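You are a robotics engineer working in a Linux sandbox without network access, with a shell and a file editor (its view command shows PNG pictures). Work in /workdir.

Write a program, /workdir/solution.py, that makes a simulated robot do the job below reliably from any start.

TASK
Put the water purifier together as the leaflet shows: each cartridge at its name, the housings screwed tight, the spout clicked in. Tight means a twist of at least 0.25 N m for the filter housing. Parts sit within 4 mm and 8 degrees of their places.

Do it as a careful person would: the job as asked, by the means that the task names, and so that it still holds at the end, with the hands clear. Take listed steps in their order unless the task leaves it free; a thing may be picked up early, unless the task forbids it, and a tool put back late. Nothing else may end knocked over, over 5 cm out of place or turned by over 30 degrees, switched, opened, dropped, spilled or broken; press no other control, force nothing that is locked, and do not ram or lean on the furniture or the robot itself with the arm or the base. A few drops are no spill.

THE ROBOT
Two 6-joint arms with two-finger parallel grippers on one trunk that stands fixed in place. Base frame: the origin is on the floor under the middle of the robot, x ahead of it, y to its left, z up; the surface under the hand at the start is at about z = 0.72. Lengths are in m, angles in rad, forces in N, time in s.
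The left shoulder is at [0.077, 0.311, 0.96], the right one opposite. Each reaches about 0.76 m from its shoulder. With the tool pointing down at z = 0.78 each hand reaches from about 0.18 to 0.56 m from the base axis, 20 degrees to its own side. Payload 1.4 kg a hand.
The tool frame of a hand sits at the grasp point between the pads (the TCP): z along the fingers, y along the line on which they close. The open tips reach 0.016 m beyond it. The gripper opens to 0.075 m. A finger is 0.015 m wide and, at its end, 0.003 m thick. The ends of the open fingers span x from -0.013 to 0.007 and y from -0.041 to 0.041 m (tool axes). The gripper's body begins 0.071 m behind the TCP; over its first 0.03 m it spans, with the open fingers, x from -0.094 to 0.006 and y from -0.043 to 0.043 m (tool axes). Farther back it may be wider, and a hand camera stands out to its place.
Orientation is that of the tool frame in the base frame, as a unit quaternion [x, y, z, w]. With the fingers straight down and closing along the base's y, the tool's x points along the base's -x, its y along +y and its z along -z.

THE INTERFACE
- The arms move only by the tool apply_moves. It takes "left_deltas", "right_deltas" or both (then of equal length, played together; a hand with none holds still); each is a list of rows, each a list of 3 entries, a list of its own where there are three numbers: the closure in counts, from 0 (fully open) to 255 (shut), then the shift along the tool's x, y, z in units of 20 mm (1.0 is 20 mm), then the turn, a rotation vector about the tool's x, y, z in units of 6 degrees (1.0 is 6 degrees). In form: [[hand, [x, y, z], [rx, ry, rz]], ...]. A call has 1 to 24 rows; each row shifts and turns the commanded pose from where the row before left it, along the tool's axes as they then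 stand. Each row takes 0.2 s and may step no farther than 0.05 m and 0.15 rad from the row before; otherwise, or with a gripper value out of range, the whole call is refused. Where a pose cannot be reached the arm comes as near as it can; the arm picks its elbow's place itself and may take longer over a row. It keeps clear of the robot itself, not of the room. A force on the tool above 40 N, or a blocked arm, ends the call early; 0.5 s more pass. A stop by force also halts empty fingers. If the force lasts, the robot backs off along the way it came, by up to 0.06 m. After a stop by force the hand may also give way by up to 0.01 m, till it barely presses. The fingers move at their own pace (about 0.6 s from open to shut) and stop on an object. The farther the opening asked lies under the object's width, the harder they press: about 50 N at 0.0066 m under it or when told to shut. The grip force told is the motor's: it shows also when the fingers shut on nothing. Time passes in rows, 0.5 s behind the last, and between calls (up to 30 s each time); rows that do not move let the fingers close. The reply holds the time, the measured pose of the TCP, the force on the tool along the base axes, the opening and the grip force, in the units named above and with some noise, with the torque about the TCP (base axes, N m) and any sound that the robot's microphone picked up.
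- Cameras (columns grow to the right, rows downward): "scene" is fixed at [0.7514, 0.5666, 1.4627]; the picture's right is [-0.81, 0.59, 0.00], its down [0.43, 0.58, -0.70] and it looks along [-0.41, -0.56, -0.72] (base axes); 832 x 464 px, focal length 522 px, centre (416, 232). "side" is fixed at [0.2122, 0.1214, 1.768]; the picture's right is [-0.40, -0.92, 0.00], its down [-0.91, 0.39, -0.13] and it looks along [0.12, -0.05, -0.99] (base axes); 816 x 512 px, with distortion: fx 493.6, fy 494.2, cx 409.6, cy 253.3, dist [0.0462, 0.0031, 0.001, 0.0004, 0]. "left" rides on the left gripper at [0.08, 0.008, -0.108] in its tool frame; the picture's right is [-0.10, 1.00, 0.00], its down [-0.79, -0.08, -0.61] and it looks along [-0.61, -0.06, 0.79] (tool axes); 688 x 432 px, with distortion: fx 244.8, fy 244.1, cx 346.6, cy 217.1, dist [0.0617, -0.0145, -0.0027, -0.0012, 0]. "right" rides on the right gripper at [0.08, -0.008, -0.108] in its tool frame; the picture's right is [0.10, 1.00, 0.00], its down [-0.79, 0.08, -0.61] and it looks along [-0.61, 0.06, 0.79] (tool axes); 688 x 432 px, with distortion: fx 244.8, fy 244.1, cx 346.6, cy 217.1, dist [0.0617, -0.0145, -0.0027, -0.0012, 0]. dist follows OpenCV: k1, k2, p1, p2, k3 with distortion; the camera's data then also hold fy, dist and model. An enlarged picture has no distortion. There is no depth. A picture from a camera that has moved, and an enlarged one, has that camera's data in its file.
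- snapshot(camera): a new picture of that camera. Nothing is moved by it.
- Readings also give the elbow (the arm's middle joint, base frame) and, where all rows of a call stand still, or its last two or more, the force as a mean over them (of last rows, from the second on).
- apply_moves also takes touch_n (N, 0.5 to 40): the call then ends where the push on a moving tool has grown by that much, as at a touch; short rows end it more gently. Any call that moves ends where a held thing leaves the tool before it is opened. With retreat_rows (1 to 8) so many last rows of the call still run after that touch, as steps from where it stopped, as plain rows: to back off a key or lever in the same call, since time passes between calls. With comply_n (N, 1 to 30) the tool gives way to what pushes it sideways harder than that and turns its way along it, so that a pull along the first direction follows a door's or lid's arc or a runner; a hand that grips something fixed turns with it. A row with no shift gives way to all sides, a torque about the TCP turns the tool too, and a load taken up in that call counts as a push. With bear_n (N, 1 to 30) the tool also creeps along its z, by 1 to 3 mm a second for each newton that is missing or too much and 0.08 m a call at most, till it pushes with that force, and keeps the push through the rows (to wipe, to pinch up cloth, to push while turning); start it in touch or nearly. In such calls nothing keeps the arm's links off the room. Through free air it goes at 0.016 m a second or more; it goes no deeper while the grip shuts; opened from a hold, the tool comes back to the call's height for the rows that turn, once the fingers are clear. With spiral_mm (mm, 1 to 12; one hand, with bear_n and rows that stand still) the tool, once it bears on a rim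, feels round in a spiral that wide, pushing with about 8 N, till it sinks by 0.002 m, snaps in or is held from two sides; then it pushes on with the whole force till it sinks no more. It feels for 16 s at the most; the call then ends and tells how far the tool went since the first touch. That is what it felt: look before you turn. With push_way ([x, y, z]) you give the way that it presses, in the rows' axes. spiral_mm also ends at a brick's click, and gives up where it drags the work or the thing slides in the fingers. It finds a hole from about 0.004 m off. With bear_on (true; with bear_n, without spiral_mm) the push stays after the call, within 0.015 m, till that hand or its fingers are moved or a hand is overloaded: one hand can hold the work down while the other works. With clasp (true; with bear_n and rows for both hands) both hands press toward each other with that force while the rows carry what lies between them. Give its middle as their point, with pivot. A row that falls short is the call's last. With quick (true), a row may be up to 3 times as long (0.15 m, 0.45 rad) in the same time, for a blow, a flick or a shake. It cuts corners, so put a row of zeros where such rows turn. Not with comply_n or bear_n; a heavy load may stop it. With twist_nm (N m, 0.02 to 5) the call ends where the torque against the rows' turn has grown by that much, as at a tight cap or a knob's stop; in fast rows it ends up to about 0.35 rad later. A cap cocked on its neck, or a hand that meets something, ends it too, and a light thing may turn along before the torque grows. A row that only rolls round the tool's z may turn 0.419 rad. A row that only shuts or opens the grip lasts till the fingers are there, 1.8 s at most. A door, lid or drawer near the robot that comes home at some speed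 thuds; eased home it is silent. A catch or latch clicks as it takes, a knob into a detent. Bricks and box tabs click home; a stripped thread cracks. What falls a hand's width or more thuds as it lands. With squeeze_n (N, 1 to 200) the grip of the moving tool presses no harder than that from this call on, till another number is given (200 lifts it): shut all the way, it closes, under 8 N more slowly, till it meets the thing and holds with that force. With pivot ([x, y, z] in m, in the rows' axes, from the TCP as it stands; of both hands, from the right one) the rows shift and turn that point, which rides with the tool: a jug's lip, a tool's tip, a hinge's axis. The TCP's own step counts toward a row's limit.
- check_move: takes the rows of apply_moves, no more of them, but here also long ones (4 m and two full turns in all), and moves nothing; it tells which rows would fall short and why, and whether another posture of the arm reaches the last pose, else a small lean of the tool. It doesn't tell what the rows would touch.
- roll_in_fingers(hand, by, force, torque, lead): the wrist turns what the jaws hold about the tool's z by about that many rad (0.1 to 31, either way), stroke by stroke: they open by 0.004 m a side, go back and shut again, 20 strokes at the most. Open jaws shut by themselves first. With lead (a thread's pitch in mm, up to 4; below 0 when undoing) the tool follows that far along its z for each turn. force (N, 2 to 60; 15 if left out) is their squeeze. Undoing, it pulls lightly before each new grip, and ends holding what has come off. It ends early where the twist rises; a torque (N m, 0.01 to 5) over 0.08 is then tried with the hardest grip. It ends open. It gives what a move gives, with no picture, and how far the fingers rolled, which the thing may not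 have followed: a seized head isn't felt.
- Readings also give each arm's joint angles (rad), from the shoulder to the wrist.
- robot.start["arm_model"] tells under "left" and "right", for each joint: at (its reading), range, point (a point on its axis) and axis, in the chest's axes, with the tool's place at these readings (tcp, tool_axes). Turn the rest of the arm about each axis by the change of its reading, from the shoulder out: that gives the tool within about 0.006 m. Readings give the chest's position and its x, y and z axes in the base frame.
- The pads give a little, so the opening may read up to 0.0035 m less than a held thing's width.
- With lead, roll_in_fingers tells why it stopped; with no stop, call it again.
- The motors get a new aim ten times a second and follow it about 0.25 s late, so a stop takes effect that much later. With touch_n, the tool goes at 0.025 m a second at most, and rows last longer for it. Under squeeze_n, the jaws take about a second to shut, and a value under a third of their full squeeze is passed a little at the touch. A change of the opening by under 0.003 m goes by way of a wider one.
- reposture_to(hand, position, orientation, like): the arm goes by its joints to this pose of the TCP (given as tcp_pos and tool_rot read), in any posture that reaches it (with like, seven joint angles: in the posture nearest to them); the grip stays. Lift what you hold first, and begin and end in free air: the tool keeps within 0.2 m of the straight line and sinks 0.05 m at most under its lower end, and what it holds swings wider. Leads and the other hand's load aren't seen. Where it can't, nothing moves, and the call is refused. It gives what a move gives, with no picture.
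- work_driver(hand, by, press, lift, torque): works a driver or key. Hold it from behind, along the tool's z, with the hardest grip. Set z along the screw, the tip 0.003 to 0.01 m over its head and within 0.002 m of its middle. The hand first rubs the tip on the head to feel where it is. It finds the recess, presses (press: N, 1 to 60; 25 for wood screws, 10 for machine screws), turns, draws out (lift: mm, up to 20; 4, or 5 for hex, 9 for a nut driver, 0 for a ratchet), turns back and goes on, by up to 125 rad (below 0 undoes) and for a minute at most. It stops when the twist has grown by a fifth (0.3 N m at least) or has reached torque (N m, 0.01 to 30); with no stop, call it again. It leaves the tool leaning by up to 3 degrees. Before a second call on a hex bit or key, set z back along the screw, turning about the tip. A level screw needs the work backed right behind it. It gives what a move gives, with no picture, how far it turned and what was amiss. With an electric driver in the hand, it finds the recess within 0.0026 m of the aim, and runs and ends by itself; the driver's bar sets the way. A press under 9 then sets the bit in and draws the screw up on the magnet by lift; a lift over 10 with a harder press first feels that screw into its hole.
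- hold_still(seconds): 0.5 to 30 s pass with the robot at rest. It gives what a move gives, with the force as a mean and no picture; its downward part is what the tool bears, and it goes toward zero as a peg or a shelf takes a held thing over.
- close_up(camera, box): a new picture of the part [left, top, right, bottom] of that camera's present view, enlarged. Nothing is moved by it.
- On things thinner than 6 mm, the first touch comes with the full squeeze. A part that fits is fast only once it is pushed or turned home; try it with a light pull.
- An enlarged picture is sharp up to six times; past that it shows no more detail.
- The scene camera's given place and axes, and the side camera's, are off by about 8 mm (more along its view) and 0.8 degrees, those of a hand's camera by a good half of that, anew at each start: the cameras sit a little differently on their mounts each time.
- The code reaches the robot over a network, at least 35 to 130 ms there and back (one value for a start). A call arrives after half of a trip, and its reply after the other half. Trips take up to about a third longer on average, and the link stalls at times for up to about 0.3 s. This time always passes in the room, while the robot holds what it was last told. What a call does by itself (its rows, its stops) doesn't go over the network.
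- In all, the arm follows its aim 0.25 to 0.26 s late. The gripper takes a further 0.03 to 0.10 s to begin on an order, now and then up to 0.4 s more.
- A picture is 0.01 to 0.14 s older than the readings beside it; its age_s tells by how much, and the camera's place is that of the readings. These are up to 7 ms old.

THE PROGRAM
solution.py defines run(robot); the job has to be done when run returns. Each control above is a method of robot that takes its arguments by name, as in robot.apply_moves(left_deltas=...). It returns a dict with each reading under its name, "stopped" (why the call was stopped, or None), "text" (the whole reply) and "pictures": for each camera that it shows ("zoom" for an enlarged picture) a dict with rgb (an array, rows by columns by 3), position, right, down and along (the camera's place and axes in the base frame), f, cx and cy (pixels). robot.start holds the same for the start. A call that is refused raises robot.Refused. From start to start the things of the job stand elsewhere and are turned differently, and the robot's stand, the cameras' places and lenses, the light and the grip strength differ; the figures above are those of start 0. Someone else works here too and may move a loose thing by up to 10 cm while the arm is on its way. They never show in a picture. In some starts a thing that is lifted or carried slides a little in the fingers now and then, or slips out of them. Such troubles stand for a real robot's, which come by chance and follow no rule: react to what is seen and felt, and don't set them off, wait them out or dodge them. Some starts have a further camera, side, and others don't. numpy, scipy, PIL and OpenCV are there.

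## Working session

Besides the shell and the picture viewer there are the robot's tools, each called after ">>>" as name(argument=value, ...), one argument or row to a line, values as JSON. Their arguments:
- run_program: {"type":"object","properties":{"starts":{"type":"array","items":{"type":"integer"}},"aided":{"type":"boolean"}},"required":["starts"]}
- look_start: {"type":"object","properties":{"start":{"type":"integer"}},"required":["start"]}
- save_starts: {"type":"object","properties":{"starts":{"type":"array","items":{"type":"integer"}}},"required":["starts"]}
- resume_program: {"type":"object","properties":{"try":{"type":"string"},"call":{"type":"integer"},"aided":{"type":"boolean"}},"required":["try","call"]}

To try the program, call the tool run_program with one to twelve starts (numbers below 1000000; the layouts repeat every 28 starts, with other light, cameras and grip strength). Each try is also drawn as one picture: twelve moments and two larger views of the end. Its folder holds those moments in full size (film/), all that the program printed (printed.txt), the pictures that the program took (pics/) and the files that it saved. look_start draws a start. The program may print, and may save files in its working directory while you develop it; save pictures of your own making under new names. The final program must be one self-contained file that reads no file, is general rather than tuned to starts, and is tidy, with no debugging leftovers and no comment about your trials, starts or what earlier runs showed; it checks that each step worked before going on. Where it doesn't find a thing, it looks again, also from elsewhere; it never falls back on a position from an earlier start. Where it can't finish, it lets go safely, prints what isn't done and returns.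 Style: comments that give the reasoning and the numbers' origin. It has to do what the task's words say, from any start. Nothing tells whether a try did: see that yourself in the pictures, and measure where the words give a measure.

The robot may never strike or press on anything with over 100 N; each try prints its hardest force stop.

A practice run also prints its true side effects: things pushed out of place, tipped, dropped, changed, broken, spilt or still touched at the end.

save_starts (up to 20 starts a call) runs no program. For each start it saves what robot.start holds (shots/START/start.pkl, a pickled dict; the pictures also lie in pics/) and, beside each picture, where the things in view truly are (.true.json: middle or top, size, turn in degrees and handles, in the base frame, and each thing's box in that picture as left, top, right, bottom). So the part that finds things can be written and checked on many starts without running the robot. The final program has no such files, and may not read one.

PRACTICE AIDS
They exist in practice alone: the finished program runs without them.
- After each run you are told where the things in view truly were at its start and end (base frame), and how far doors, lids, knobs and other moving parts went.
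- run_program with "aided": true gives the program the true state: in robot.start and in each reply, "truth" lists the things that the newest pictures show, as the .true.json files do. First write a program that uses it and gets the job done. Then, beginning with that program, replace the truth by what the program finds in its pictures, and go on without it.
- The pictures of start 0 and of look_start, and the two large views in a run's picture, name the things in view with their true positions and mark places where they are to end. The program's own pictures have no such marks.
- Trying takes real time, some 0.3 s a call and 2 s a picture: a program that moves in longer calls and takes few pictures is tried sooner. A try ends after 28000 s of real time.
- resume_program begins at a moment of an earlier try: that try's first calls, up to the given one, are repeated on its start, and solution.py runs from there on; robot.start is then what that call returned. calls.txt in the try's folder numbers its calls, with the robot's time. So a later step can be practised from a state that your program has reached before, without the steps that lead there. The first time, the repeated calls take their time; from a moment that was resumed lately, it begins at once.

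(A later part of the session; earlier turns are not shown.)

```bash
cd /workdir; cat src/20_shapes.py src/30_view.py
```

```text
# ---------------------------------------------------------------- shapes
# A shape lists the edges that an eye sees of it: points, tangents, outward normals, and the step
# in log RGB that is expected across the edge on the way out (zero: any step will do). Sizes were
# measured by fitting these models to enlarged pictures.

LIGHTER = unit([1, 1, 1])
ANY_STEP = np.zeros(3)


def circle(radius, height, spacing, centre=(0, 0)):
    count = int(np.clip(2 * math.pi * radius / spacing, 10, 72))
    angle = (np.arange(count) + 0.5) * 2 * math.pi / count
    out = np.stack([np.cos(angle), np.sin(angle), 0 * angle], 1)
    return np.array([*centre, height]) + radius * out, cross(Z, out), out


def line(start, end, normal, spacing):
    start, end = np.asarray(start, float), np.asarray(end, float)
    count = int(np.clip(length(end - start) / spacing, 1, 40))
    points = start + np.outer((np.arange(count) + 0.5) / count, end - start)
    return points, np.tile(unit(end - start), (count, 1)), np.tile(normal, (count, 1))


def joined(parts):
    """parts: (points, tangents, normals), colour step, and which of the points count."""
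    rows = [np.hstack([*edge, np.tile(step, (len(edge[0]), 1))])[keep] for edge, step, keep in parts]
    return np.split(np.vstack(rows), 4, axis=1)


ALL = slice(None)


def pierces(eye, points, solids, near, far, bore=0.0):
    """Whether the sight lines meet a tube (radius, bottom, top) on the z axis, between the shares
    near and far of the way to the points."""
    ray = points - eye
    rise = np.where(np.abs(ray[:, 2]) < 1e-9, 1e-9, ray[:, 2])
    closest = -(ray[:, :2] @ eye[:2]) / ((ray[:, :2] ** 2).sum(1) + 1e-12)

    def off_axis(share):
        return np.hypot(*(eye[:2] + share[:, None] * ray[:, :2]).T)

    hit = np.zeros(len(points), bool)
    for radius, bottom, top in solids:
        a, b = (bottom - eye[2]) / rise, (top - eye[2]) / rise
        first, last = np.maximum(np.minimum(a, b), near), np.minimum(np.maximum(a, b), far)
        meets = (first < last) & (off_axis(np.clip(closest, first, last)) < radius)
        hit |= meets & (np.maximum(off_axis(first), off_axis(last)) > bore) if bore else meets
    return hit


def flanks(eye, radius, bottom, top, spacing):
    """The two straight lines in the outline of a cylinder."""
    away = math.hypot(eye[0], eye[1])
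    outs = [about_z(heading(eye) + way * math.acos(radius / away))[:, 0] for way in (-1, 1) if away > radius]
    return [line(out * radius + Z * bottom, out * radius + Z * top, out, spacing) for out in outs]


def rim(eye, spacing, radius, height, chamfer, up, outward=1):
    """A cylinder's rim, and the part of it over which the sight line grazes."""
    points, tangents, out = circle(radius, height, spacing)
    out = out * outward
    sideways, endways = ((eye - points) * out).sum(1), (eye[2] - height) * up
    normals = unit(out * abs(endways) + Z * up * np.abs(sideways)[:, None])
    steep = (np.abs(sideways) < abs(endways))[:, None]
    return (points - chamfer * np.where(steep, Z * up, out), tangents, normals), sideways * endways < 0


def block(frame, half_x, half_y, bottom, top, radius=0.0):
    """An obstacle: a prism on the frame's z axis over an oblong that is widened by the radius."""
    return frame, (half_x, half_y, bottom, top, radius)


class Lathe:
    """A stack of cylinders (radius, bottom, top) with chamfered rims; z = 0 is its foot.

    outline is the colour step across its outline; marks are circles (radius, height) drawn on it.
    """

    bore = 0.0

    def __init__(self, solids, chamfers, outline, marks=()):
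        self.solids, self.chamfers, self.outline, self.marks = solids, chamfers, outline, marks
        self.radius, self.height = max(solid[0] for solid in solids), solids[-1][2]
        self.middle = Z * self.height / 2

    def blocks(self, at):
        return [block(at, 0, 0, bottom, top, radius) for radius, bottom, top in self.solids]

    def distance(self, eye):
        return length(eye - self.middle)

    def screens(self, at):
        """What hides other things in a picture."""
        return [(at, self.solids, self.bore)]

    def balls(self):
        inset = min(0.6 * self.radius, self.height / 2)
        heights = np.linspace(inset, self.height - inset, math.ceil(self.height / self.radius))
        return np.array([[0, 0, z, self.radius] for z in heights])

    def stance(self, tilt, yaw, floor):
        """Its pose at rest on a floor, with the axis tilted towards the heading yaw and the middle over the origin."""
        rot = about_z(yaw) @ about_y(tilt)
        lowest = min(z * math.cos(tilt) - radius * math.sin(tilt) for radius, *ends in self.solids for z in ends)
        return pose(rot, Z * (floor - lowest) - rot @ self.middle * [1, 1, 0])

    def probes(self):
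        """Points well inside it, and points just outside."""
        inside, outside = [], [[-0.012 * Z, (self.height + 0.012) * Z]]
        for z in np.linspace(0.005, self.height - 0.005, 4):
            radius = next(radius for radius, bottom, top in self.solids if z <= top)
            inside.append(circle(0.6 * radius, z, 1)[0][::3])
            outside.append(circle(radius + 0.011, z, 1)[0][::2])
        return np.vstack(inside), np.vstack(outside)

    def edges(self, eye, spacing):
        parts = []
        for (radius, bottom, top), chamfer in zip(self.solids, self.chamfers):
            found = [rim(eye, spacing, radius, height, chamfer, up) for height, up in ((bottom, -1), (top, 1))
                     if (radius, height) not in self.marks]
            if top - bottom > 0.005:
                found += [(edge, True) for edge in flanks(eye, radius, bottom + 0.001, top - 0.001, spacing)]
            for edge, grazed in found:
                clear = ~pierces(eye, edge[0] + 0.0012 * edge[2], self.solids, 0, 9)
                parts.append((edge, self.outline, grazed & clear))
        for radius, height in self.marks:
            edge = circle(radius, height, spacing)
            off = 0.0003 * edge[2] + Z * 0.0003 * np.sign(height - self.middle[2])
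            parts.append((edge, ANY_STEP, ~pierces(eye, edge[0] + off, self.solids, 0, 1)))
        return joined(parts)


class Hoop(Lathe):
    """A seal ring: its bore is part of its outline."""

    def __init__(self, bore, *arguments):
        super().__init__(*arguments)
        self.bore = bore

    def balls(self):
        return np.column_stack([circle(self.bore - 0.003, self.height / 2, 1)[0], [0.008] * 10])

    def probes(self):
        return (circle((self.bore + self.radius) / 2, self.height / 2, 0.01)[0],
                np.vstack([circle(radius, self.height / 2, 1)[0] for radius in (0.012, 0.04)]))

    def edges(self, eye, spacing):
        rims = [rim(eye, spacing, radius, height, self.chamfers[0], up, outward)
                for radius, outward in ((self.radius, 1), (self.bore, -1))
                for height, up in ((0, -1), (self.height, 1))]
        return joined([(edge, self.outline, grazed) for edge, grazed in rims])


class Spout(Lathe):
    """Stem and sleeve on the z axis, and a tube that arches over towards -y."""

    tube, arch, shank, tail = 0.004, 0.028, 0.169, 0.012

    def __init__(self):
        super().__init__([(0.005, 0, 0.018), (0.009, 0.018, 0.048)], [0.0005, 0.001], ANY_STEP)
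        self.height, self.middle = self.shank + self.arch + self.tube, Z * 0.12

    def blocks(self, at):
        return super().blocks(at) + [
            block(at, 0, 0, 0, self.shank, self.tube),
            block(at @ pose(at=-Y * self.arch), 0, self.arch, self.shank - self.tail, self.height, self.tube)]

    def balls(self):
        points = np.vstack([np.outer(np.arange(0.005, 0.05, 0.012), Z), next(self.centre_line(0.012))])
        return np.column_stack([points, [self.radius] * len(points)])

    def probes(self):
        points = next(self.centre_line(0.014))
        around = [points + 0.014 * way for way in (-X, X)] + [points[points[:, 2] < 0.14] + 0.014 * way for way in (-Y, Y)]
        return points, np.vstack(around)

    def centre_line(self, spacing):
        """Points and tangents of the tube."""
        angle = np.arange(0, math.pi, max(spacing, 0.002) / self.arch)
        out = np.stack([0 * angle, np.cos(angle), np.sin(angle)], 1)
        top, end = Z * self.shank, Z * self.shank - Y * 2 * self.arch
        pieces = [line(Z * (self.solids[-1][2] + 0.004), top, X, spacing)[:2],
                  (top + self.arch * (out - Y), cross(X, out)), line(end, end - Z * self.tail, X, spacing)[:2]]
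        return map(np.vstack, zip(*pieces))

    def edges(self, eye, spacing):
        points, tangents = self.centre_line(spacing)
        sight = eye - points
        out = unit(cross(tangents, sight))
        # Where the tube runs along the line of sight it has no clear outline.
        plain = np.abs((unit(sight) * tangents).sum(1)) < 0.97
        tube = joined([((points + way * self.tube * out, tangents, way * out), ANY_STEP, plain) for way in (-1, 1)])
        return [np.vstack(pair) for pair in zip(super().edges(eye, spacing), tube)]


class Base:
    """Origin in the middle of the footprint, x towards the spout's socket, the labels at -y."""

    half_length, half_width, corner, bevel, top = 0.1397, 0.0547, 0.0186, 0.0029, 0.03
    necks = [(-0.098, 0.008), (-0.014, 0.008), (0.07, 0.008)]
    neck_radius, neck_bore, neck_chamfer, neck_top, neck_floor = 0.02352, 0.01935, 0.001, 0.044, 0.0311
    peg_radius, peg_top = 0.005, 0.05
    socket, socket_radius, socket_bore, socket_top = (0.1219, 0.032), 0.0095, 0.00607, 0.0499
    squares, square_half = [(-0.04495, -0.03995), (0.03905, -0.03995)], (0.0052, 0.00683)
    middle, radius = Z * top, 0.15
    to_wood = unit([0.5, -0.1, -0.85])

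    def distance(self, eye):
        return 1.4 * abs(eye[2] - self.top)

    def screens(self, at):
        posts = [(centre, self.neck_radius, self.neck_top) for centre in self.necks]
        posts.append((self.socket, self.socket_radius, self.socket_top))
        return [(at @ upright(*centre, 0), [(radius, self.top, top)], 0) for centre, radius, top in posts]

    def blocks(self, at):
        slab = block(at, self.half_length - self.corner, self.half_width - self.corner, 0, self.top, self.corner)
        return [slab] + [block(where, 0, 0, low, high, radius) for where, [(radius, low, high)], _ in self.screens(at)]

    def neck_edges(self, eye, spacing):
        """Edges of a neck at the origin. Its chamfer and inner parts count only in a close view."""
        close = spacing < 0.0012
        lighter = ANY_STEP if close else LIGHTER
        points, tangents, out = circle(self.neck_bore + self.neck_chamfer, self.neck_top, spacing)
        slope = self.neck_chamfer * (out + Z)
        shown = (unit(eye - points) * (Z - out)).sum(1) * self.neck_chamfer / spacing
        wide = shown > 0.6
        parts = [(circle(self.neck_radius, self.neck_top, spacing), -lighter, ALL),
                 ((points - slope * ((shown > 0) & ~wide)[:, None] / 2, tangents, out), lighter, ALL),
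                 ((points - slope, tangents, out), ANY_STEP, wide)]
        if close:
            wall, peg = [(self.neck_radius, 0, self.neck_top)], [(self.peg_radius + 0.0005, 0, self.peg_top)]
            floor = circle(self.neck_bore, self.neck_floor, spacing)
            parts.append((floor, ANY_STEP, ~pierces(eye, floor[0] - 0.0005 * floor[2], wall, 0, 1, self.neck_bore)
                          & ~pierces(eye, floor[0], peg, 0, 1)))
            parts += [(edge, ANY_STEP, ~pierces(eye, edge[0], wall, 0, 1, self.neck_bore))
                      for edge in flanks(eye, self.peg_radius, self.neck_floor + 0.003, self.peg_top - 0.003, spacing)]
            parts += [(edge, ANY_STEP, ALL)
                      for edge in flanks(eye, self.neck_radius, self.top + 0.003, self.neck_top - 0.001, spacing)]
        return parts

    def edges(self, eye, spacing):
        parts = []
        for centre in np.column_stack([self.necks, np.zeros(3)]):
            for (points, *ways), step, keep in self.neck_edges(eye - centre, spacing):
                parts.append(((points + centre, *ways), step, keep))
        for radius in (self.socket_radius, self.socket_bore):
            parts.append((circle(radius, self.socket_top, spacing / 2, self.socket), ANY_STEP, ALL))
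        for (x, y), way in itertools.product(self.squares, (-1, 1)):
            middle, wide, deep = np.array([x, y, self.top]), X * self.square_half[0], Y * self.square_half[1]
            for out, along in ((wide * way, deep * 0.8), (deep * way, wide * 0.8)):
                parts.append((line(middle + out - along, middle + out + along, unit(out), spacing / 2), LIGHTER, ALL))
        # The far sides of the top show against the table; the near ones fade into the wall.
        long, wide = self.half_length - self.corner, self.half_width - self.corner
        points, tangents, out = circle(self.corner, 0, spacing)
        border = [(points + np.sign(out) * [long, wide, 0], tangents, out)]
        for way in (-1, 1):
            border.append(line([-long, way * self.half_width, 0], [long, way * self.half_width, 0], way * Y, spacing))
            border.append(line([way * self.half_length, -wide, 0], [way * self.half_length, wide, 0], way * X, spacing))
        for points, tangents, out in border:
            core = points - out * self.bevel + Z * (self.top - self.bevel)
            sideways, above = ((eye - core) * out).sum(1), eye[2] - self.top
            normals = unit(out * above - Z * sideways[:, None])
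            parts.append(((core + self.bevel * normals, tangents, normals), self.to_wood, sideways < 0))
        return joined(parts)


class Fingers:
    """Both fingers in the tool frame; y counts outwards from a finger's pad."""

    outer = np.array([[0.006, 0.002, 0.0145], [0.006, 0.007, -0.0123], [0.0061, 0.0224, -0.0488]])
    inner = np.array([[-0.0023, -0.0002, 0.0156], [-0.0122, -0.0004, 0.0069], [-0.0428, 0.0013, -0.0287]])
    end = np.array([[0.005, 0.0003, 0.0154], [0.005, 0.0013, 0.0154]])
    root = np.array([[0.006, 0.0245, -0.062], [0.006, 0.0245, -0.072], [-0.03, 0.024, -0.08], [-0.08, 0.002, -0.062]])
    middle, radius = np.zeros(3), 0.05

    def __init__(self, opening):
        self.opening = opening

    def distance(self, eye):
        return length(eye)

    def placed(self, points, way):
        return (points + Y * self.opening / 2) * [1, way, 1]

    def edges(self, eye, spacing):
        parts = []
        for way in (-1, 1):
            for points, normal in ((self.outer, Y * way), (self.inner, -X - Y * way), (self.end, Z)):
                points = self.placed(points, way)
                for start, end in zip(points, points[1:]):
                    dense = spacing if normal is not Z else 0.0003
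                    parts.append((line(start, end, unit(normal), dense), LIGHTER, ALL))
        return joined(parts)

    def outlines(self):
        """Polygons that cover the hand as its camera sees it."""
        polygon = np.vstack([self.end, self.outer, self.root, self.inner[::-1]])
        body = np.array([[0.006, -0.05, -0.058], [0.006, 0.05, -0.058], [0.006, 0.05, -0.13], [0.006, -0.05, -0.13]])
        return [self.placed(polygon, -1), self.placed(polygon, 1), body]


BASE = Base()
RING = Hoop(0.02415, [(0.0277, 0, 0.005)], [0.00075], unit([-1, 1, 0]))
PLUG = Lathe([(0.005, 0, 0.011), (0.014, 0.011, 0.0142), (0.00735, 0.0142, 0.0274)], [0.0007, 0.0003, 0.0013], unit([-1, -1, 2]))
HOUSING = Lathe([(0.027, 0, 0.0154), (0.0258, 0.0154, 0.1159), (0.0255, 0.1159, 0.1283), (0.0223, 0.1283, 0.132)],
                [0.0002, 0, 0, 0], unit([1, 0, -1]),
                [(0.027, 0.0154), (0.0255, 0.1159), (0.0255, 0.1283), (0.0223, 0.132)])
SPOUT = Spout()


def cartridge(outline, cap=0.01794, body=0.0174, deep=0.0059, bore=0.0064):
    """Its end caps are glossy and mirror the room, so no colour step is expected at their rims."""
    marks = [(cap, 0), (cap, deep), (cap, 0.1 - deep), (cap, 0.1), (bore, 0), (bore, 0.1)]
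    return Lathe([(cap, 0, deep), (body, deep, 0.1 - deep), (cap, 0.1 - deep, 0.1)], [0] * 3, outline, marks)


CARTRIDGES = {"sediment": cartridge(ANY_STEP), "carbon": cartridge(LIGHTER),
              "mineral": cartridge(unit([1, -1, 0]))}


# ---------------------------------------------------------------- fitting shapes to pictures

def sample(image, pixels):
    """Bilinear samples at an (n, m, 2) array of pixels."""
    pixels = np.asarray(pixels, np.float32)
    return cv2.remap(image, pixels[..., 0], pixels[..., 1], cv2.INTER_LINEAR, borderMode=cv2.BORDER_REPLICATE)


class Sighting:
    """A shape's pose in a camera frame, and how firmly the edges hold it there.

    For another pose, root @ difference(other, pose) + offset is the misfit in standard deviations.
    support is the share of the shape's visible edge points that found an edge; count their number.
    """

    def __init__(self, found, root, offset, support, count):
        self.pose, self.root, self.offset, self.support, self.count = found, root, offset, support, count

    def misfit(self, other):
        return self.root @ difference(other, self.pose) + self.offset


class View:
    """One picture of a hand camera."""

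    def __init__(self, arm, picture):
        self.arm, self.q, self.opening = arm, arm.q, arm.opening
        rough = np.array([picture["right"], picture["down"], picture["along"]]).T
        left, _, right = np.linalg.svd(rough)
        self.mount = inverse(forward(arm.side, self.q)[0]) @ pose(left @ right, picture["position"])
        self.f, self.centre = picture["f"], np.array([picture["cx"], picture["cy"]]) - 0.5
        # In log RGB an edge's step does not depend on the brightness or the colour of the light.
        self.image = np.log(np.asarray(picture["rgb"], np.float32) + 12)
        self.size = np.array(self.image.shape[1::-1])
        self.blurs, self.hidden, self.sightings, self.play = {}, None, [], np.zeros(6)

    def forget(self):
        """Free the picture; the sightings stay."""
        self.image = self.blurs = self.hidden = None

    def pixels(self, points):
        return self.centre + self.f * points[..., :2] / np.maximum(points[..., 2:], 1e-3)

    def blurred(self, width):
        width = max(0.7, round(2 * width) / 2)
        if width not in self.blurs:
            self.blurs[width] = cv2.GaussianBlur(self.image, (0, 0), width)
        return self.blurs[width]

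    def hide_hand(self, tool, margin):
        """Mask the gripper, given the tool's pose in the camera frame and a margin in m."""
        mask = np.zeros(self.image.shape[:2], np.uint8)
        for polygon in Fingers(self.opening).outlines():
            corners = np.clip(self.pixels(carry(tool, polygon)), -9000, 9000).round().astype(np.int32)
            cv2.fillPoly(mask, [corners], 1)
            cv2.polylines(mask, [corners], True, 1, int(2 * margin * self.f / length(tool[:3, 3])) + 3)
        self.hidden = mask > 0

    def shows(self, pixels, masked=True):
        inside = ((pixels > 3) & (pixels < self.size - 4)).all(-1)
        if not masked:
            return inside
        at = np.clip(pixels.round(), 0, self.size - 1).astype(int)
        return inside & ~self.hidden[at[..., 1], at[..., 0]]

    def outline(self, shape, at, blockers, apart=4.0):
        """The shape's visible edge points: own coordinates, pixels, picture normals, colour steps."""
        eye = inverse(at)[:3, 3]
        own, tangents, normals, steps = shape.edges(eye, apart * shape.distance(eye) / self.f)
        points = carry(at, own)
        pixels = self.pixels(points)
        along = unit(self.pixels(points + 1e-4 * tangents @ at[:3, :3].T) - pixels)
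        out = self.pixels(points + 1e-4 * normals @ at[:3, :3].T) - pixels
        across = np.stack([along[:, 1], -along[:, 0]], 1)
        across *= np.where((across * out).sum(1) < 0, -1, 1)[:, None]
        keep = self.shows(pixels, not isinstance(shape, Fingers)) & (points[:, 2] > 0.02)
        for where, solids, bore in blockers:
            back, margin = inverse(where), 0.0003 if bore else 0.0012
            keep &= ~pierces(back[:3, 3], carry(back, points), [(r + margin, a, b) for r, a, b in solids], 0, 0.99,
                             max(bore - margin, 0))
        return own[keep], pixels[keep], across[keep], steps[keep]

    def profiles(self, pixels, across, steps, reach, pitch, blur):
        """Offsets along the normals, the slope of the expected kind there, and where it peaks."""
        offsets = np.arange(-reach - pitch, reach + 1.01 * pitch, pitch)
        along = np.stack([-across[:, 1], across[:, 0]], 1)[:, None]
        spots = pixels[:, None] + offsets[:, None] * across[:, None]
        profile = sum(sample(self.blurred(blur), spots + k * along) for k in (-1.2, 0, 1.2)) / 3
        slope = (profile[:, 2:] - profile[:, :-2]) / (2 * pitch)
        score = np.where(steps.any(1)[:, None], np.einsum("nsc,nc->ns", slope, steps), np.linalg.norm(slope, axis=2))
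        peak = np.zeros(score.shape, bool)
        # Grain alone gives slopes of up to about 0.01 a pixel.
        peak[:, 1:-1] = (score[:, 1:-1] >= score[:, 2:]) & (score[:, 1:-1] > np.maximum(score[:, :-2], 0.012))
        return offsets[1:-1], score, peak

    def find_edges(self, pixels, across, steps, reach):
        """Offset along each normal to the best edge of the expected kind, and whether there is one."""
        pitch = max(0.5, reach / 10)
        offsets, score, peak = self.profiles(pixels, across, steps, reach, pitch, reach / 7)
        merit = peak * np.sqrt(np.clip(score, 0, 0.25)) * np.exp(-(offsets / reach) ** 2)
        best, row = np.clip(merit.argmax(1), 1, len(offsets) - 2), np.arange(len(pixels))
        before, top, after = score[row, best - 1], score[row, best], score[row, best + 1]
        vertex = np.clip(0.5 * (before - after) / np.minimum(before - 2 * top + after, -1e-9), -1, 1)
        return offsets[best] + pitch * vertex, merit.max(1) > 0

    def vote(self, shape, at, reach, blockers=()):
        """Shift the shape by up to reach (m), also in depth, to where most of its points have an edge.

        Faint edges count like strong ones, which tells the right one among close parallel edges.
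        """
        own, pixels, across, steps = self.outline(shape, at, blockers, 6.0)
        if len(own) < 8:
            return at
        points = carry(at, own)
        middle = points.mean(0)
        wide = reach * self.f / middle[2]
        ticks = np.linspace(-reach, reach, 1 + 2 * min(12, math.ceil(wide / 1.2)))
        grid = np.stack(np.meshgrid(ticks, ticks, np.linspace(-reach, reach, 5)), -1).reshape(-1, 3)
        shifts = grid[np.hypot(grid[:, 0], grid[:, 1]) <= reach] @ np.array([X, Y, unit(middle)])
        offsets, score, peak = self.profiles(pixels, across, steps, wide + 4, 0.5, 0.7)
        votes = cv2.GaussianBlur(peak * np.minimum(score / 0.04, 1), (9, 1), 2.0)
        index = np.clip((shifts @ self.pull(points, across).T - offsets[0]) * 2 + 0.5, 0, len(offsets) - 1)
        scores = votes[np.arange(len(own)), index.astype(int)].sum(1) * (1 - 0.1 * (shifts ** 2).sum(1) / reach ** 2)
        return shifted(at, shifts[scores.argmax()])

    def pull(self, points, across):
        """Pixels that edge points go along their normals for each metre that they are shifted."""
        return np.column_stack([across, -(across * points[:, :2]).sum(1) / points[:, 2]]) * self.f / points[:, 2:]

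    def slide(self, shape, at, reach, blockers=()):
        """Shift the shape across the picture, by up to reach (m), to where its edges fit best.

        Returns the pose and a score between -1 and 1.
        """
        _, pixels, across, steps = self.outline(shape, at, blockers, 7.0)
        if len(pixels) < 8:
            return at, 0.0
        depth = carry(at, shape.middle)[2]
        pitch = max(1.0, reach * self.f / depth / 14)
        ticks = np.arange(-14, 15) * pitch
        shifts = np.stack(np.meshgrid(ticks, ticks), -1).reshape(-1, 2)
        shifts = shifts[np.hypot(*shifts.T) <= reach * self.f / depth + 1]
        spots, image, gap = pixels + shifts[:, None], self.blurred(0.7 * pitch), across * max(1.2, pitch)
        rise = sample(image, spots + gap) - sample(image, spots - gap)
        fit = np.where(steps.any(1), np.einsum("snc,nc->sn", rise, steps), np.linalg.norm(rise, axis=2))
        scores = (np.clip(fit / 0.15, -1, 1) * self.shows(spots, not isinstance(shape, Fingers))).mean(1)
        best = scores.argmax()
        return shifted(at, np.append(shifts[best] * depth / self.f, 0)), float(scores[best])

    def fit(self, shape, guess, spread, blockers=(), reaches=(4, 3, 2, 2)):
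        """Fit the shape's pose in the camera frame. spread: 6 x 6 covariance of the guess."""
        at, prior = guess, np.zeros((7, 7))
        # A seventh unknown is how far blur and sharpening push all edges outwards (pixels).
        prior[:6, :6], prior[6, 6], swell = np.linalg.inv(spread), 1 / 0.3 ** 2, 0.0
        for reach in reaches:
            own, pixels, across, steps = self.outline(shape, at, blockers)
            if len(own) < 8:
                return None
            offsets, found = self.find_edges(pixels, across, steps, reach)
            targets = pixels + offsets[:, None] * across
            # Neighbouring edge points err alike, so many of them tell little more than 25 do.
            noise = 0.35 * math.sqrt(max(1.0, found.sum() / 25))
            for width in (reach / 2, reach / 4, reach / 4):
                points = carry(at, own)
                errors = ((self.pixels(points) - targets) * across).sum(1) + swell
                pull = self.pull(points, across)
                effect = np.column_stack([cross(points - at[:3, 3], pull), pull, np.ones(len(own))])
                weighted = effect * (found / (1 + (errors / width) ** 2) / noise ** 2)[:, None]
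                information, slope = weighted.T @ effect, weighted.T @ errors
                step = -np.linalg.solve(information + prior, slope + prior @ np.append(difference(at, guess), swell))
                at, swell, slope = nudged(at, step[:6]), swell + step[6], slope + information @ step
        link = information[:6, 6] / (information[6, 6] + prior[6, 6])
        slope = slope[:6] - link * (slope[6] + prior[6, 6] * swell)
        values, vectors = np.linalg.eigh(information[:6, :6] - np.outer(link, information[6, :6]))
        roots = np.sqrt(np.maximum(values, 1e-3))
        good = found & (np.abs(errors) < np.maximum(1.0, 0.00022 * self.f / points[:, 2]))
        return Sighting(at, roots[:, None] * vectors.T, vectors.T @ slope / roots, good.mean(), int(good.sum()))
```

```bash
cd /workdir; cat src/40_map.py src/50_find.py src/60_room.py src/70_parts.py
```

```text
# ---------------------------------------------------------------- self-calibration
# The hands truly lie some degrees from where the motors say. That is explained to about 0.7 mm by
# these unknowns of each arm, which are fitted together with the poses of all that is seen.

OFFSETS, SAG, MOUNT, CAMERA = slice(0, 6), slice(6, 12), slice(12, 18), slice(18, 24)
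ERROR_SPREAD = np.array([0.04] * 6                              # zero points of the joints
                        + [1e-6, 0.003, 0.003, 0.01, 0.01, 1e-6]  # sag of the gears, rad per N m
                        + [0.01] * 3 + [0.007] * 3               # pose of the shoulder
                        + [0.006] * 3 + [0.005] * 3)             # pose of the camera on the hand
# What is left differs from picture to picture: play in the joints (rad).
PLAY = np.array([0.0015, 0.0015, 0.0015, 0.002, 0.002, 0.002])


def gravity_torque(side, q):
    """From rough link masses (kg); the fitted sag makes up for their error."""
    tool, origins, axes = forward(side, q)
    centres = np.concatenate([(origins[..., 1:5, :] + origins[..., 2:6, :]) / 2, carry(tool, [[-0.04, 0, -0.11]])], -2)
    masses = np.array([1.2, 1.0, 0.45, 0.4, 0.6]) * (np.arange(1, 6) >= np.arange(6)[:, None])
    levers = masses @ centres - masses.sum(1)[:, None] * origins
    return (cross(levers, -9.81 * Z) * axes).sum(-1)


def lever_effect(lever):
    """How a step about one point (turn, shift) shows as a step about a point that far from it."""
    effect = np.eye(6)
    effect[3:, :3] = cross(lever, np.eye(3))
    return effect


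def both(rot):
    return np.kron(np.eye(2), rot)


class Landmark:
    """A thing for as long as it stays put. spread: of its first guess, turn and shift in the room."""

    def __init__(self, guess, spread):
        self.pose, self.guess, self.root = guess, guess, np.linalg.cholesky(np.linalg.inv(spread)).T
        self.spread = spread


class Map:
    """Errors of the arms and poses of the things, by least squares over all sightings."""

    def __init__(self):
        self.errors = {side: np.zeros(24) for side in SIDE.values()}
        self.spread = {side: np.diag(ERROR_SPREAD ** 2) for side in SIDE.values()}
        self.play = {side: np.zeros(6) for side in SIDE.values()}
        self.views, self.fingers = [], {}

    def mount(self, side):
        step = self.errors[side][MOUNT]
        return nudged(pose(at=shoulder(side)), step) @ pose(at=-shoulder(side))

    def true_joints(self, side, q, play):
        errors = self.errors[side]
        return q + errors[OFFSETS] + errors[SAG] * gravity_torque(side, q) + play

    def tool(self, side, q, play=None):
        """True pose of the tool at these readings; the newest picture tells the joints' play."""
        play = self.play[side] if play is None else play
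        return self.mount(side) @ forward(side, self.true_joints(side, q, play))[0]

    def joints(self, side, tool):
        """The readings at which the tool truly has this pose."""
        true = backward(side, inverse(self.mount(side)) @ tool)
        rough = true - self.errors[side][OFFSETS]
        return rough + true - self.true_joints(side, rough, self.play[side])

    def on_hand(self, view):
        """Pose of the view's camera in the tool frame."""
        return nudged(view.mount, self.errors[view.arm.side][CAMERA])

    def camera(self, view):
        return self.tool(view.arm.side, view.q, view.play) @ self.on_hand(view)

    def camera_effect(self, view, play):
        """The camera's pose, and its step (about its own place) for each error and for play."""
        side = view.arm.side
        mount, on_hand = self.mount(side), self.on_hand(view)
        true = self.true_joints(side, view.q, play)
        tool = forward(side, true)[0]
        camera = mount @ tool @ on_hand
        joints = both(mount[:3, :3]) @ jacobian(side, true, (tool @ on_hand)[:3, 3])
        effect = np.hstack([joints, joints * gravity_torque(side, view.q),
                            lever_effect(camera[:3, 3] - carry(mount, shoulder(side))), both((mount @ tool)[:3, :3])])
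        return camera, effect, joints * PLAY

    def expect(self, view, at, spread):
        """Pose and covariance in the view's camera frame of what has this pose in the room."""
        camera, effect, play = self.camera_effect(view, view.play)
        own = play @ play.T
        if not view.sightings:
            own = own + effect @ self.spread[view.arm.side] @ effect.T
        lever, into = lever_effect(at[:3, 3] - camera[:3, 3]), both(camera[:3, :3].T)
        return inverse(camera) @ at, into @ (lever @ own @ lever.T + spread) @ into.T

    def add(self, view, landmark, sighting):
        if view not in self.views:
            self.views.append(view)
        view.sightings.append((landmark, sighting))

    def equations(self, view, columns, width):
        """Misfits of a view's sightings, their slopes, and the slopes for the view's own play."""
        camera, effect, play = self.camera_effect(view, view.play)
        back, into, first = inverse(camera), both(camera[:3, :3].T), columns[view.arm.side]
        blocks = []
        for landmark, sighting in view.sightings:
            misfit = sighting.misfit(back @ landmark.pose)
            direct = sighting.root @ into
            moved = -direct @ lever_effect(landmark.pose[:3, 3] - camera[:3, 3])
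            slopes = np.zeros((6, width))
            slopes[:, first:first + 24] = moved @ effect
            slopes[:, columns[landmark]:columns[landmark] + 6] = direct
            blocks.append(np.column_stack([misfit - moved @ play @ (view.play / PLAY), moved @ play, slopes]))
        block = np.vstack(blocks)
        return block[:, 0], block[:, 1:7], block[:, 7:]

    def solve(self, rounds=1):
        landmarks = list(dict.fromkeys(mark for view in self.views for mark, _ in view.sightings))
        columns = {1: 0, -1: 24, **{mark: 48 + 6 * k for k, mark in enumerate(landmarks)}}
        width = 48 + 6 * len(landmarks)
        for _ in range(rounds):
            known, pull = np.zeros((width, width)), np.zeros(width)
            priors = [(columns[side], np.diag(1 / ERROR_SPREAD), errors / ERROR_SPREAD)
                      for side, errors in self.errors.items()]
            priors += [(columns[mark], mark.root, mark.root @ difference(mark.pose, mark.guess)) for mark in landmarks]
            for side, (view, sighting) in self.fingers.items():
                on_hand = self.on_hand(view)
                slopes = -sighting.root @ both(on_hand[:3, :3].T) @ lever_effect(-on_hand[:3, 3])
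                priors.append((columns[side] + CAMERA.start, slopes, sighting.misfit(inverse(on_hand))))
            for first, slopes, misfit in priors:
                span = slice(first, first + slopes.shape[1])
                known[span, span] += slopes.T @ slopes
                pull[span] += slopes.T @ misfit
            blocks = []
            for view in self.views:
                misfit, play, slopes = self.equations(view, columns, width)
                used = np.flatnonzero(slopes.any(0))
                blocks.append((misfit, play, slopes[:, used], used, np.ones(len(misfit))))
            # Reweighting keeps a false fit, or a thing that was moved meanwhile, from bending the rest.
            for _ in range(3):
                total, push, gains = known.copy(), pull.copy(), []
                for misfit, play, slopes, used, weights in blocks:
                    gain = np.linalg.solve(play.T * weights @ play + np.eye(6), play.T * weights)
                    firm = np.diag(weights) - (weights[:, None] * play) @ gain
                    total[np.ix_(used, used)] += slopes.T @ firm @ slopes
                    push[used] += slopes.T @ firm @ misfit
                    gains.append(gain)
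                step = -np.linalg.solve(total, push)
                for view, gain, (misfit, play, slopes, used, weights) in zip(self.views, gains, blocks):
                    left = misfit + slopes @ step[used]
                    slack = -gain @ left
                    view.play = slack * PLAY
                    view.misfits = np.linalg.norm((left + play @ slack).reshape(-1, 6), axis=1)
                    weights[:] = np.repeat(1 / (1 + (view.misfits / 5) ** 2), 6)
            for side in self.errors:
                self.errors[side] += step[columns[side]:columns[side] + 24]
            for mark in landmarks:
                mark.pose = nudged(mark.pose, step[columns[mark]:columns[mark] + 6])
        # Only errors relative to what was seen matter, so hold the best known landmark fixed.
        most = max(landmarks, key=lambda mark: total[columns[mark] + 3, columns[mark] + 3])
        total[np.arange(6) + columns[most], np.arange(6) + columns[most]] *= 100
        spread = np.linalg.inv(total)
        for side in self.errors:
            self.spread[side] = spread[columns[side]:columns[side] + 24, columns[side]:columns[side] + 24]
        for mark in landmarks:
            mark.spread = spread[columns[mark]:columns[mark] + 6, columns[mark]:columns[mark] + 6]
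        for view in self.views:
            self.play[view.arm.side] = view.play


# ---------------------------------------------------------------- finding things

def spread_of(turns, shifts):
    return np.diag(np.concatenate([np.ones(3) * turns, np.ones(3) * shifts]) ** 2)


class Grid:
    """The part of the table that the arms can reach, as a raster with x down the rows."""

    def __init__(self, pitch):
        self.pitch = pitch
        self.x, self.y = np.meshgrid(np.arange(0.1, 0.8, pitch), np.arange(-0.72, 0.72, pitch), indexing="ij")

    def warp(self, view, camera, image, height):
        """The picture as it would lie on a level plane, and where that plane is in view."""
        points = carry(inverse(camera), np.stack([self.x, self.y, np.full_like(self.x, height)], -1))
        pixels = view.pixels(points)
        return sample(image, pixels), view.shows(pixels) & (points[..., 2] > 0.05)

    def box(self, half_length, half_width, yaw, reach):
        ticks = np.arange(-math.ceil(reach / self.pitch), math.ceil(reach / self.pitch) + 1) * self.pitch
        x, y = np.meshgrid(ticks, ticks, indexing="ij")
        along, across = x * math.cos(yaw) + y * math.sin(yaw), y * math.cos(yaw) - x * math.sin(yaw)
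        return ((abs(along) <= half_length) & (abs(across) <= half_width)).astype(np.float32)

    def peaks(self, scores, count, apart):
        """Best (score, layer, x, y) of a stack of score maps."""
        best, layer = scores.max(0), scores.argmax(0)
        for _ in range(count):
            at = np.unravel_index(best.argmax(), best.shape)
            yield float(best[at]), layer[at], self.x[at], self.y[at]
            best[np.hypot(self.x - self.x[at], self.y - self.y[at]) < apart] = -9


def wood_colour(view, camera):
    """The table top fills most of the middle of the work space."""
    grid = Grid(0.012)
    colours, seen = grid.warp(view, camera, view.image, TABLE)
    seen &= (abs(grid.x - 0.4) < 0.2) & (abs(grid.y) < 0.5)
    colours = colours[seen] if seen.sum() > 50 else view.image[~view.hidden]
    # Boards, shadows and parts are darker than the wood; of the rest the base is the bluer part.
    colours = colours[colours[:, 0] >= np.percentile(colours[:, 0], 45)]
    tint = colours[:, 2] - colours[:, 0]
    return np.median(colours[tint <= np.percentile(tint, 60)], 0)


def search_base(view, camera):
    """Find the base with the camera's pose known only to some degrees: a white oblong on wood,
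    confirmed by the edges of its necks and labels. Returns a sighting or None."""
    grid = Grid(0.008)
    colours, seen = grid.warp(view, camera, view.blurred(2) - wood_colour(view, camera).astype(np.float32),
                              TABLE + BASE.top)
    white = np.minimum((colours[..., 2] - colours[..., 0] - 0.1) / 0.08, (colours[..., 1] + 0.3) / 0.15)
    white = (np.clip(white, -1, 1) * seen).astype(np.float32)
    yaws, scores = np.arange(0, math.pi, math.pi / 18), []
    for yaw in yaws:
        inside = grid.box(0.135, 0.05, yaw, 0.19)
        around = grid.box(0.175, 0.09, yaw, 0.19) - grid.box(0.15, 0.065, yaw, 0.19)
        kernel = inside / inside.sum() - around / around.sum()
        scores.append(cv2.filter2D(white, -1, kernel, borderType=cv2.BORDER_CONSTANT))
    back = inverse(camera)
    for score, layer, x, y in grid.peaks(np.array(scores), 3, 0.06):
        if score < 0.5:
            break
        tried = []
        for twist, scale in itertools.product(np.add.outer([0, math.pi], [-0.11, 0, 0.11]).ravel(), (0.94, 1, 1.06)):
            at = back @ upright(x, y, TABLE, yaws[layer] + twist)
            tried.append(view.slide(BASE, shifted(at, at[:3, 3] * (scale - 1)), 0.035))
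        fits = [view.fit(BASE, at, spread_of(0.08, 0.03), reaches=(12, 9, 7, 5, 4, 2.5, 2))
                for at, _ in sorted(tried, key=lambda one: -one[1])[:3]]
        fits = [fit for fit in fits if fit and fit.support > 0.82 and fit.count > 90]
        if fits:
            return max(fits, key=lambda fit: fit.count)
    return None



def soft(value, start, end):
    return np.clip((value - start) / (end - start), 0, 1)


def colour_classes(view, camera):
    """How much each pixel looks like each kind of thing, from its log colour against the wood's."""
    red, green, blue = np.moveaxis(view.blurred(0.7) - wood_colour(view, camera).astype(np.float32), 2, 0)
    cold, tint = blue - red, green - (red + blue) / 2
    verdant = soft(tint, 0.12, 0.25) * soft(cold, -0.1, 0.15)
    steep = np.hypot(cv2.Sobel(green, -1, 1, 0), cv2.Sobel(green, -1, 0, 1)) / 8
    wood = soft(abs(tint), 0.14, 0.08) * soft(cold, 0.16, 0.08) * soft(cold, -0.3, -0.2) * soft(green, -0.45, -0.3)
    return {"red": cv2.dilate(soft(tint, -0.1, -0.2) * soft(cold, -0.1, -0.3), np.ones((3, 3), np.uint8)),
            "yellow": soft(tint, 0.08, 0.18) * soft(cold, -0.3, -0.55),
            "green": verdant,
            "black": soft(green, -0.75, -1.1) * soft(cold, -0.15, 0) * soft(cold, 0.85, 0.6) * (1 - verdant),
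            "blue": soft(cold, 0.25, 0.45) * soft(green, -0.1, -0.35) * (1 - verdant),
            "white": soft(cold, 0.04, 0.14) * soft(cold, 0.7, 0.5) * soft(green, -0.9, -0.6) * soft(abs(tint), 0.15, 0.1),
            "chrome": soft(cv2.dilate(steep, np.ones((5, 5), np.uint8)), 0.04, 0.12),
            "wood": wood}


class Votes:
    """For each point over the table, the share of the views in which it has a colour. Only where
    a thing of that colour truly is do all views agree."""

    def __init__(self, views, cameras):
        self.grid, self.views, self.levels = Grid(0.004), [], {}
        for view, camera in zip(views, cameras):
            lens = np.array([[view.f, 0, view.centre[0]], [0, view.f, view.centre[1]], [0, 0, 1]])
            columns, rows = np.meshgrid(*map(np.arange, view.size))
            falls = np.stack([columns, rows, np.ones_like(rows)], -1) @ (camera[2, :3] @ np.linalg.inv(lens)) < -0.2
            self.views.append((lens @ inverse(camera)[:3], np.float32(falls & ~view.hidden), colour_classes(view, camera)))

    def level(self, colour, height):
        key, grid = (colour, round(height / 0.004)), self.grid
        if key not in self.levels:
            plane = np.array([[0, grid.pitch, grid.x[0, 0]], [grid.pitch, 0, grid.y[0, 0]], [0, 0, key[1] * 0.004], [0, 0, 1]])
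            total = sum(cv2.warpPerspective(cv2.merge([classes[colour] * clear, clear]), projection @ plane, grid.x.shape[::-1],
                                            flags=cv2.INTER_LINEAR | cv2.WARP_INVERSE_MAP)
                        for projection, clear, classes in self.views)
            self.levels[key] = total[..., 0] / (total[..., 1] + 0.4)
        return self.levels[key]

    def mean(self, colour, points):
        """Mean vote of a set of points, for each place on the grid that their x and y count from."""
        total = np.zeros(self.grid.x.shape, np.float32)
        for x, y, z in points:
            source, target = zip(*[(slice(max(by, 0), size + min(by, 0)), slice(max(-by, 0), size + min(-by, 0)))
                                   for by, size in zip((round(x / self.grid.pitch), round(y / self.grid.pitch)), total.shape)])
            total[target] += self.level(colour, z)[source]
        return total / len(points)

    def candidates(self, part, stances, count):
        """The best (score, pose) of a part: its colour inside it and none just outside."""
        inside, outside = part.shape.probes()
        scores = [self.mean(part.colour, carry(at, inside)) - 0.7 * self.mean(part.colour, [
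            point for point in carry(at, outside) if point[2] > TABLE - 0.003]) for at in stances]
        peaks = self.grid.peaks(np.array(scores), count, part.shape.radius + 0.008)
        return [(score, shifted(stances[layer], [x, y, 0])) for score, layer, x, y in peaks]
# ---------------------------------------------------------------- keeping clear
# The arm and what it holds are balls (x, y, z, radius); the room is made of blocks.

# y is how far a finger's outer face lies from its pad.
FINGER_BALLS = np.array([[0.002, 0.003, 0.0115, 0.0042], [-0.002, 0.004, 0.004, 0.008], [-0.005, 0.007, -0.008, 0.011],
                         [-0.006, 0.014, -0.026, 0.012], [-0.025, 0.012, -0.026, 0.012], [-0.008, 0.028, -0.05, 0.016],
                         [-0.035, 0.028, -0.05, 0.016], [-0.066, 0.03, -0.064, 0.022]])
BODY_BALLS = np.array([[x, y * way, z, radius] for way in (-1, 1) for x, y, z, radius in (
    (-0.018, 0.022, -0.09, 0.026), (-0.07, 0.022, -0.09, 0.026), (-0.044, 0.032, -0.112, 0.034))]
    + [[-0.044, 0, -0.166, 0.038], [0.04, 0, -0.125, 0.022], [0.083, 0, -0.113, 0.024]])
TIPS = slice(0, 6)

# The robot's own platform and shoulders, as check_move shows them.
TRUNK = [block(upright(0, 0, 0), 0.15, 0.4, 0.5, 0.858), block(upright(0, 0, 0), 0.05, 0.1, 0.5, 1.6)] + [
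    block(upright(0.06, 0.3 * side, 0), 0, 0, 0.5, 1.01, 0.05) for side in SIDE.values()]


def hand_balls(opening):
    fingers = FINGER_BALLS.copy()
    fingers[:, 1] += opening / 2 - fingers[:, 3]
    return np.vstack([np.stack([fingers, fingers * [1, -1, 1, 1]], 1).reshape(-1, 4), BODY_BALLS])


def moved_balls(frame, balls):
    return np.column_stack([carry(frame, balls[:, :3]), balls[:, 3]])


def arm_balls(chart, side, q, on_tool):
    """Centres and radii of the balls on the tool, then of the forearm, for a stack of joint readings."""
    tool, origins, _ = forward(side, q + chart.errors[side][OFFSETS])
    elbow, cuff = origins[..., 2:3, :], origins[..., 3:4, :]
    forearm = cuff + np.linspace(0, 0.8, 5)[:, None] * (elbow - cuff)
    centres = np.concatenate([carry(chart.tool(side, q), on_tool[:, :3]), carry(chart.mount(side), forearm)], -2)
    return centres, np.append(on_tool[:, 3], [0.04] * 5)


def gaps(centres, radii, blocks, most=0.05):
    """Distance of each ball from the nearest block, up to most."""
    points = centres.reshape(-1, 3)
    least = np.full(len(points), most + np.max(radii))
    low, high = points.min(0) - least[0], points.max(0) + least[0]
    for frame, (half_x, half_y, bottom, top, radius) in blocks:
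        middle = carry(frame, Z * (bottom + top) / 2)
        extent = np.abs(frame[:3, :3]) @ [half_x + radius, half_y + radius, (top - bottom) / 2]
        if (middle + extent > low).all() and (middle - extent < high).all():
            x, y, z = np.abs((points - middle) @ frame[:3, :3]).T
            out = np.hypot(np.maximum(x - half_x, 0), np.maximum(y - half_y, 0)) - radius
            over = z - (top - bottom) / 2
            apart = np.where((out > 0) & (over > 0), np.hypot(out, over), np.maximum(out, over))
            least = np.minimum(least, apart)
    return np.minimum(least.reshape(centres.shape[:-1]) - radii, most)


def find_way(clearance, start, goal, margin=0.022):
    """Joint vectors that lead from start to goal with the margin kept, except close to both ends.

    Searches a random road map, and checks a road only when it lies on the shortest way.
    """
    levers = np.array([0.4, 0.4, 0.35, 0.25, 0.2, 0.08])
    ends = np.array([start, goal])
    at_ends = clearance(ends) - 0.003

    def clear(q):
        away = np.linalg.norm((q[:, None] - ends) * levers, axis=2)
        return clearance(q) > np.minimum(margin, (at_ends + 0.15 * away).min(1))

    def passable(a, b):
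        return clear(np.linspace(a, b, 3 + int(length((b - a) * levers) / 0.015))).all()

    if passable(start, goal):
        return [goal]
    dice = np.random.default_rng(0)
    for count, scatter in ((120, 0.2), (300, 0.4)):
        share = np.clip(dice.uniform(-0.4, 1.4, (count, 1)), 0, 1)
        # Leaning the shoulder back raises the hand, which is where the room is.
        nodes = start + share * (goal - start) + dice.normal(0, scatter, (count, 6)) - [0, 0.2, 0, 0, 0, 0]
        nodes = np.clip(nodes, LOW + 0.08, HIGH - 0.08)
        nodes = np.vstack([ends, nodes[clear(nodes)]])
        apart = np.linalg.norm((nodes[:, None] - nodes) * levers, axis=2)
        queue, reached = [(apart[0, k] + apart[k, 1], apart[0, k], k, [0]) for k in range(2, len(nodes))], {0}
        heapq.heapify(queue)
        for _ in range(8 * count):
            if not queue:
                break
            _, gone, node, before = heapq.heappop(queue)
            if node in reached or not passable(nodes[before[-1]], nodes[node]):
                continue
            if passable(nodes[node], goal):
                return list(nodes[before[1:] + [node, 1]])
            reached.add(node)
            for k in np.argsort(apart[node] + apart[1] + 9 * np.isin(np.arange(len(nodes)), [1, *reached]))[:25]:
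                # Each further corner counts as 5 cm of way.
                further = gone + apart[node, k] + 0.05
                heapq.heappush(queue, (further + apart[k, 1], further, k, before + [node]))
    raise Trouble("no clear way for the arm")


# ---------------------------------------------------------------- the parts and how they are held

TIP_CORNERS = np.array([[0.006, 0, 0.0155], [-0.0023, 0, 0.0156], [-0.0122, 0, 0.0069]])
SPINS = pose(about_z(np.radians(np.arange(0, 360, 15))))


class Grip:
    """Holds are poses of the tool in the part's frame. The hand leans about the line on which the
    fingers close; a lean of 10 to 25 degrees lets the camera see the foot of the part best."""

    def __init__(self, width, squeeze, stand_off, pad, heights, leans, spins=(0,), by_tips=False):
        self.width, self.squeeze, self.stand_off, self.pad = width, squeeze, stand_off, pad
        holds, self.leans, self.costs = [], [], []
        for (rank, height), lean, spin in itertools.product(enumerate(heights), np.radians(leans), np.radians(spins)):
            rot = hand_axes(spin, lean)
            lowest = ((TIP_CORNERS - pad) @ rot[2]).min() if by_tips else 0
            holds.append(pose(rot, Z * (height - lowest) - rot @ pad))
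            self.leans.append(lean)
            self.costs.append(0.1 * rank + 2 * max(0, 0.15 - lean) + 2.5 * max(0, lean - 0.42))
        self.holds, self.leans, self.costs = np.array(holds), np.array(self.leans), np.array(self.costs)


LEANS = [-90, -75, -60, -45, -30, -15, 0, 10, 20, 30, 40, 50, 60, 75, 90]
RING_GRIP = Grip(0.055, 45, 0.03, np.array([0.001, 0, 0.012]), [-0.001], [0, 10, 20, 30, 40], by_tips=True)
PLUG_GRIP = Grip(0.015, 20, 0.035, np.array([0, 0, 0.009]), [0.0162], LEANS[3:-2], by_tips=True)
CARTRIDGE_GRIP = Grip(0.0346, 25, 0.055, np.array([-0.004, 0, -0.001]), [0.075, 0.055], LEANS)
HOUSING_GRIP = Grip(0.0512, 30, 0.065, np.array([-0.004, 0, -0.001]), [0.108, 0.085], LEANS)
SPOUT_GRIP = Grip(0.008, 50, 0.075, np.array([-0.004, 0, -0.001]), [0.152], [0, 10, 20, 30, 40, 50], [-90, 90])


class Part:
    """A part lies about (mark), is in a hand (holder, in_hand), or has been fitted (seat)."""

    def __init__(self, name, shape, grip=None):
        self.name, self.shape, self.grip = name, shape, grip
        self.mark = self.holder = self.in_hand = self.seat = None


def ease(room, gap):
    """Cost of a posture from its room to the joint limits (rad) and to other things (m)."""
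    return np.where((room > 0.07) & (gap > 0), 0.03 / np.maximum(room - 0.04, 1e-3) + 0.004 / (np.abs(gap) + 0.002), np.inf)
```

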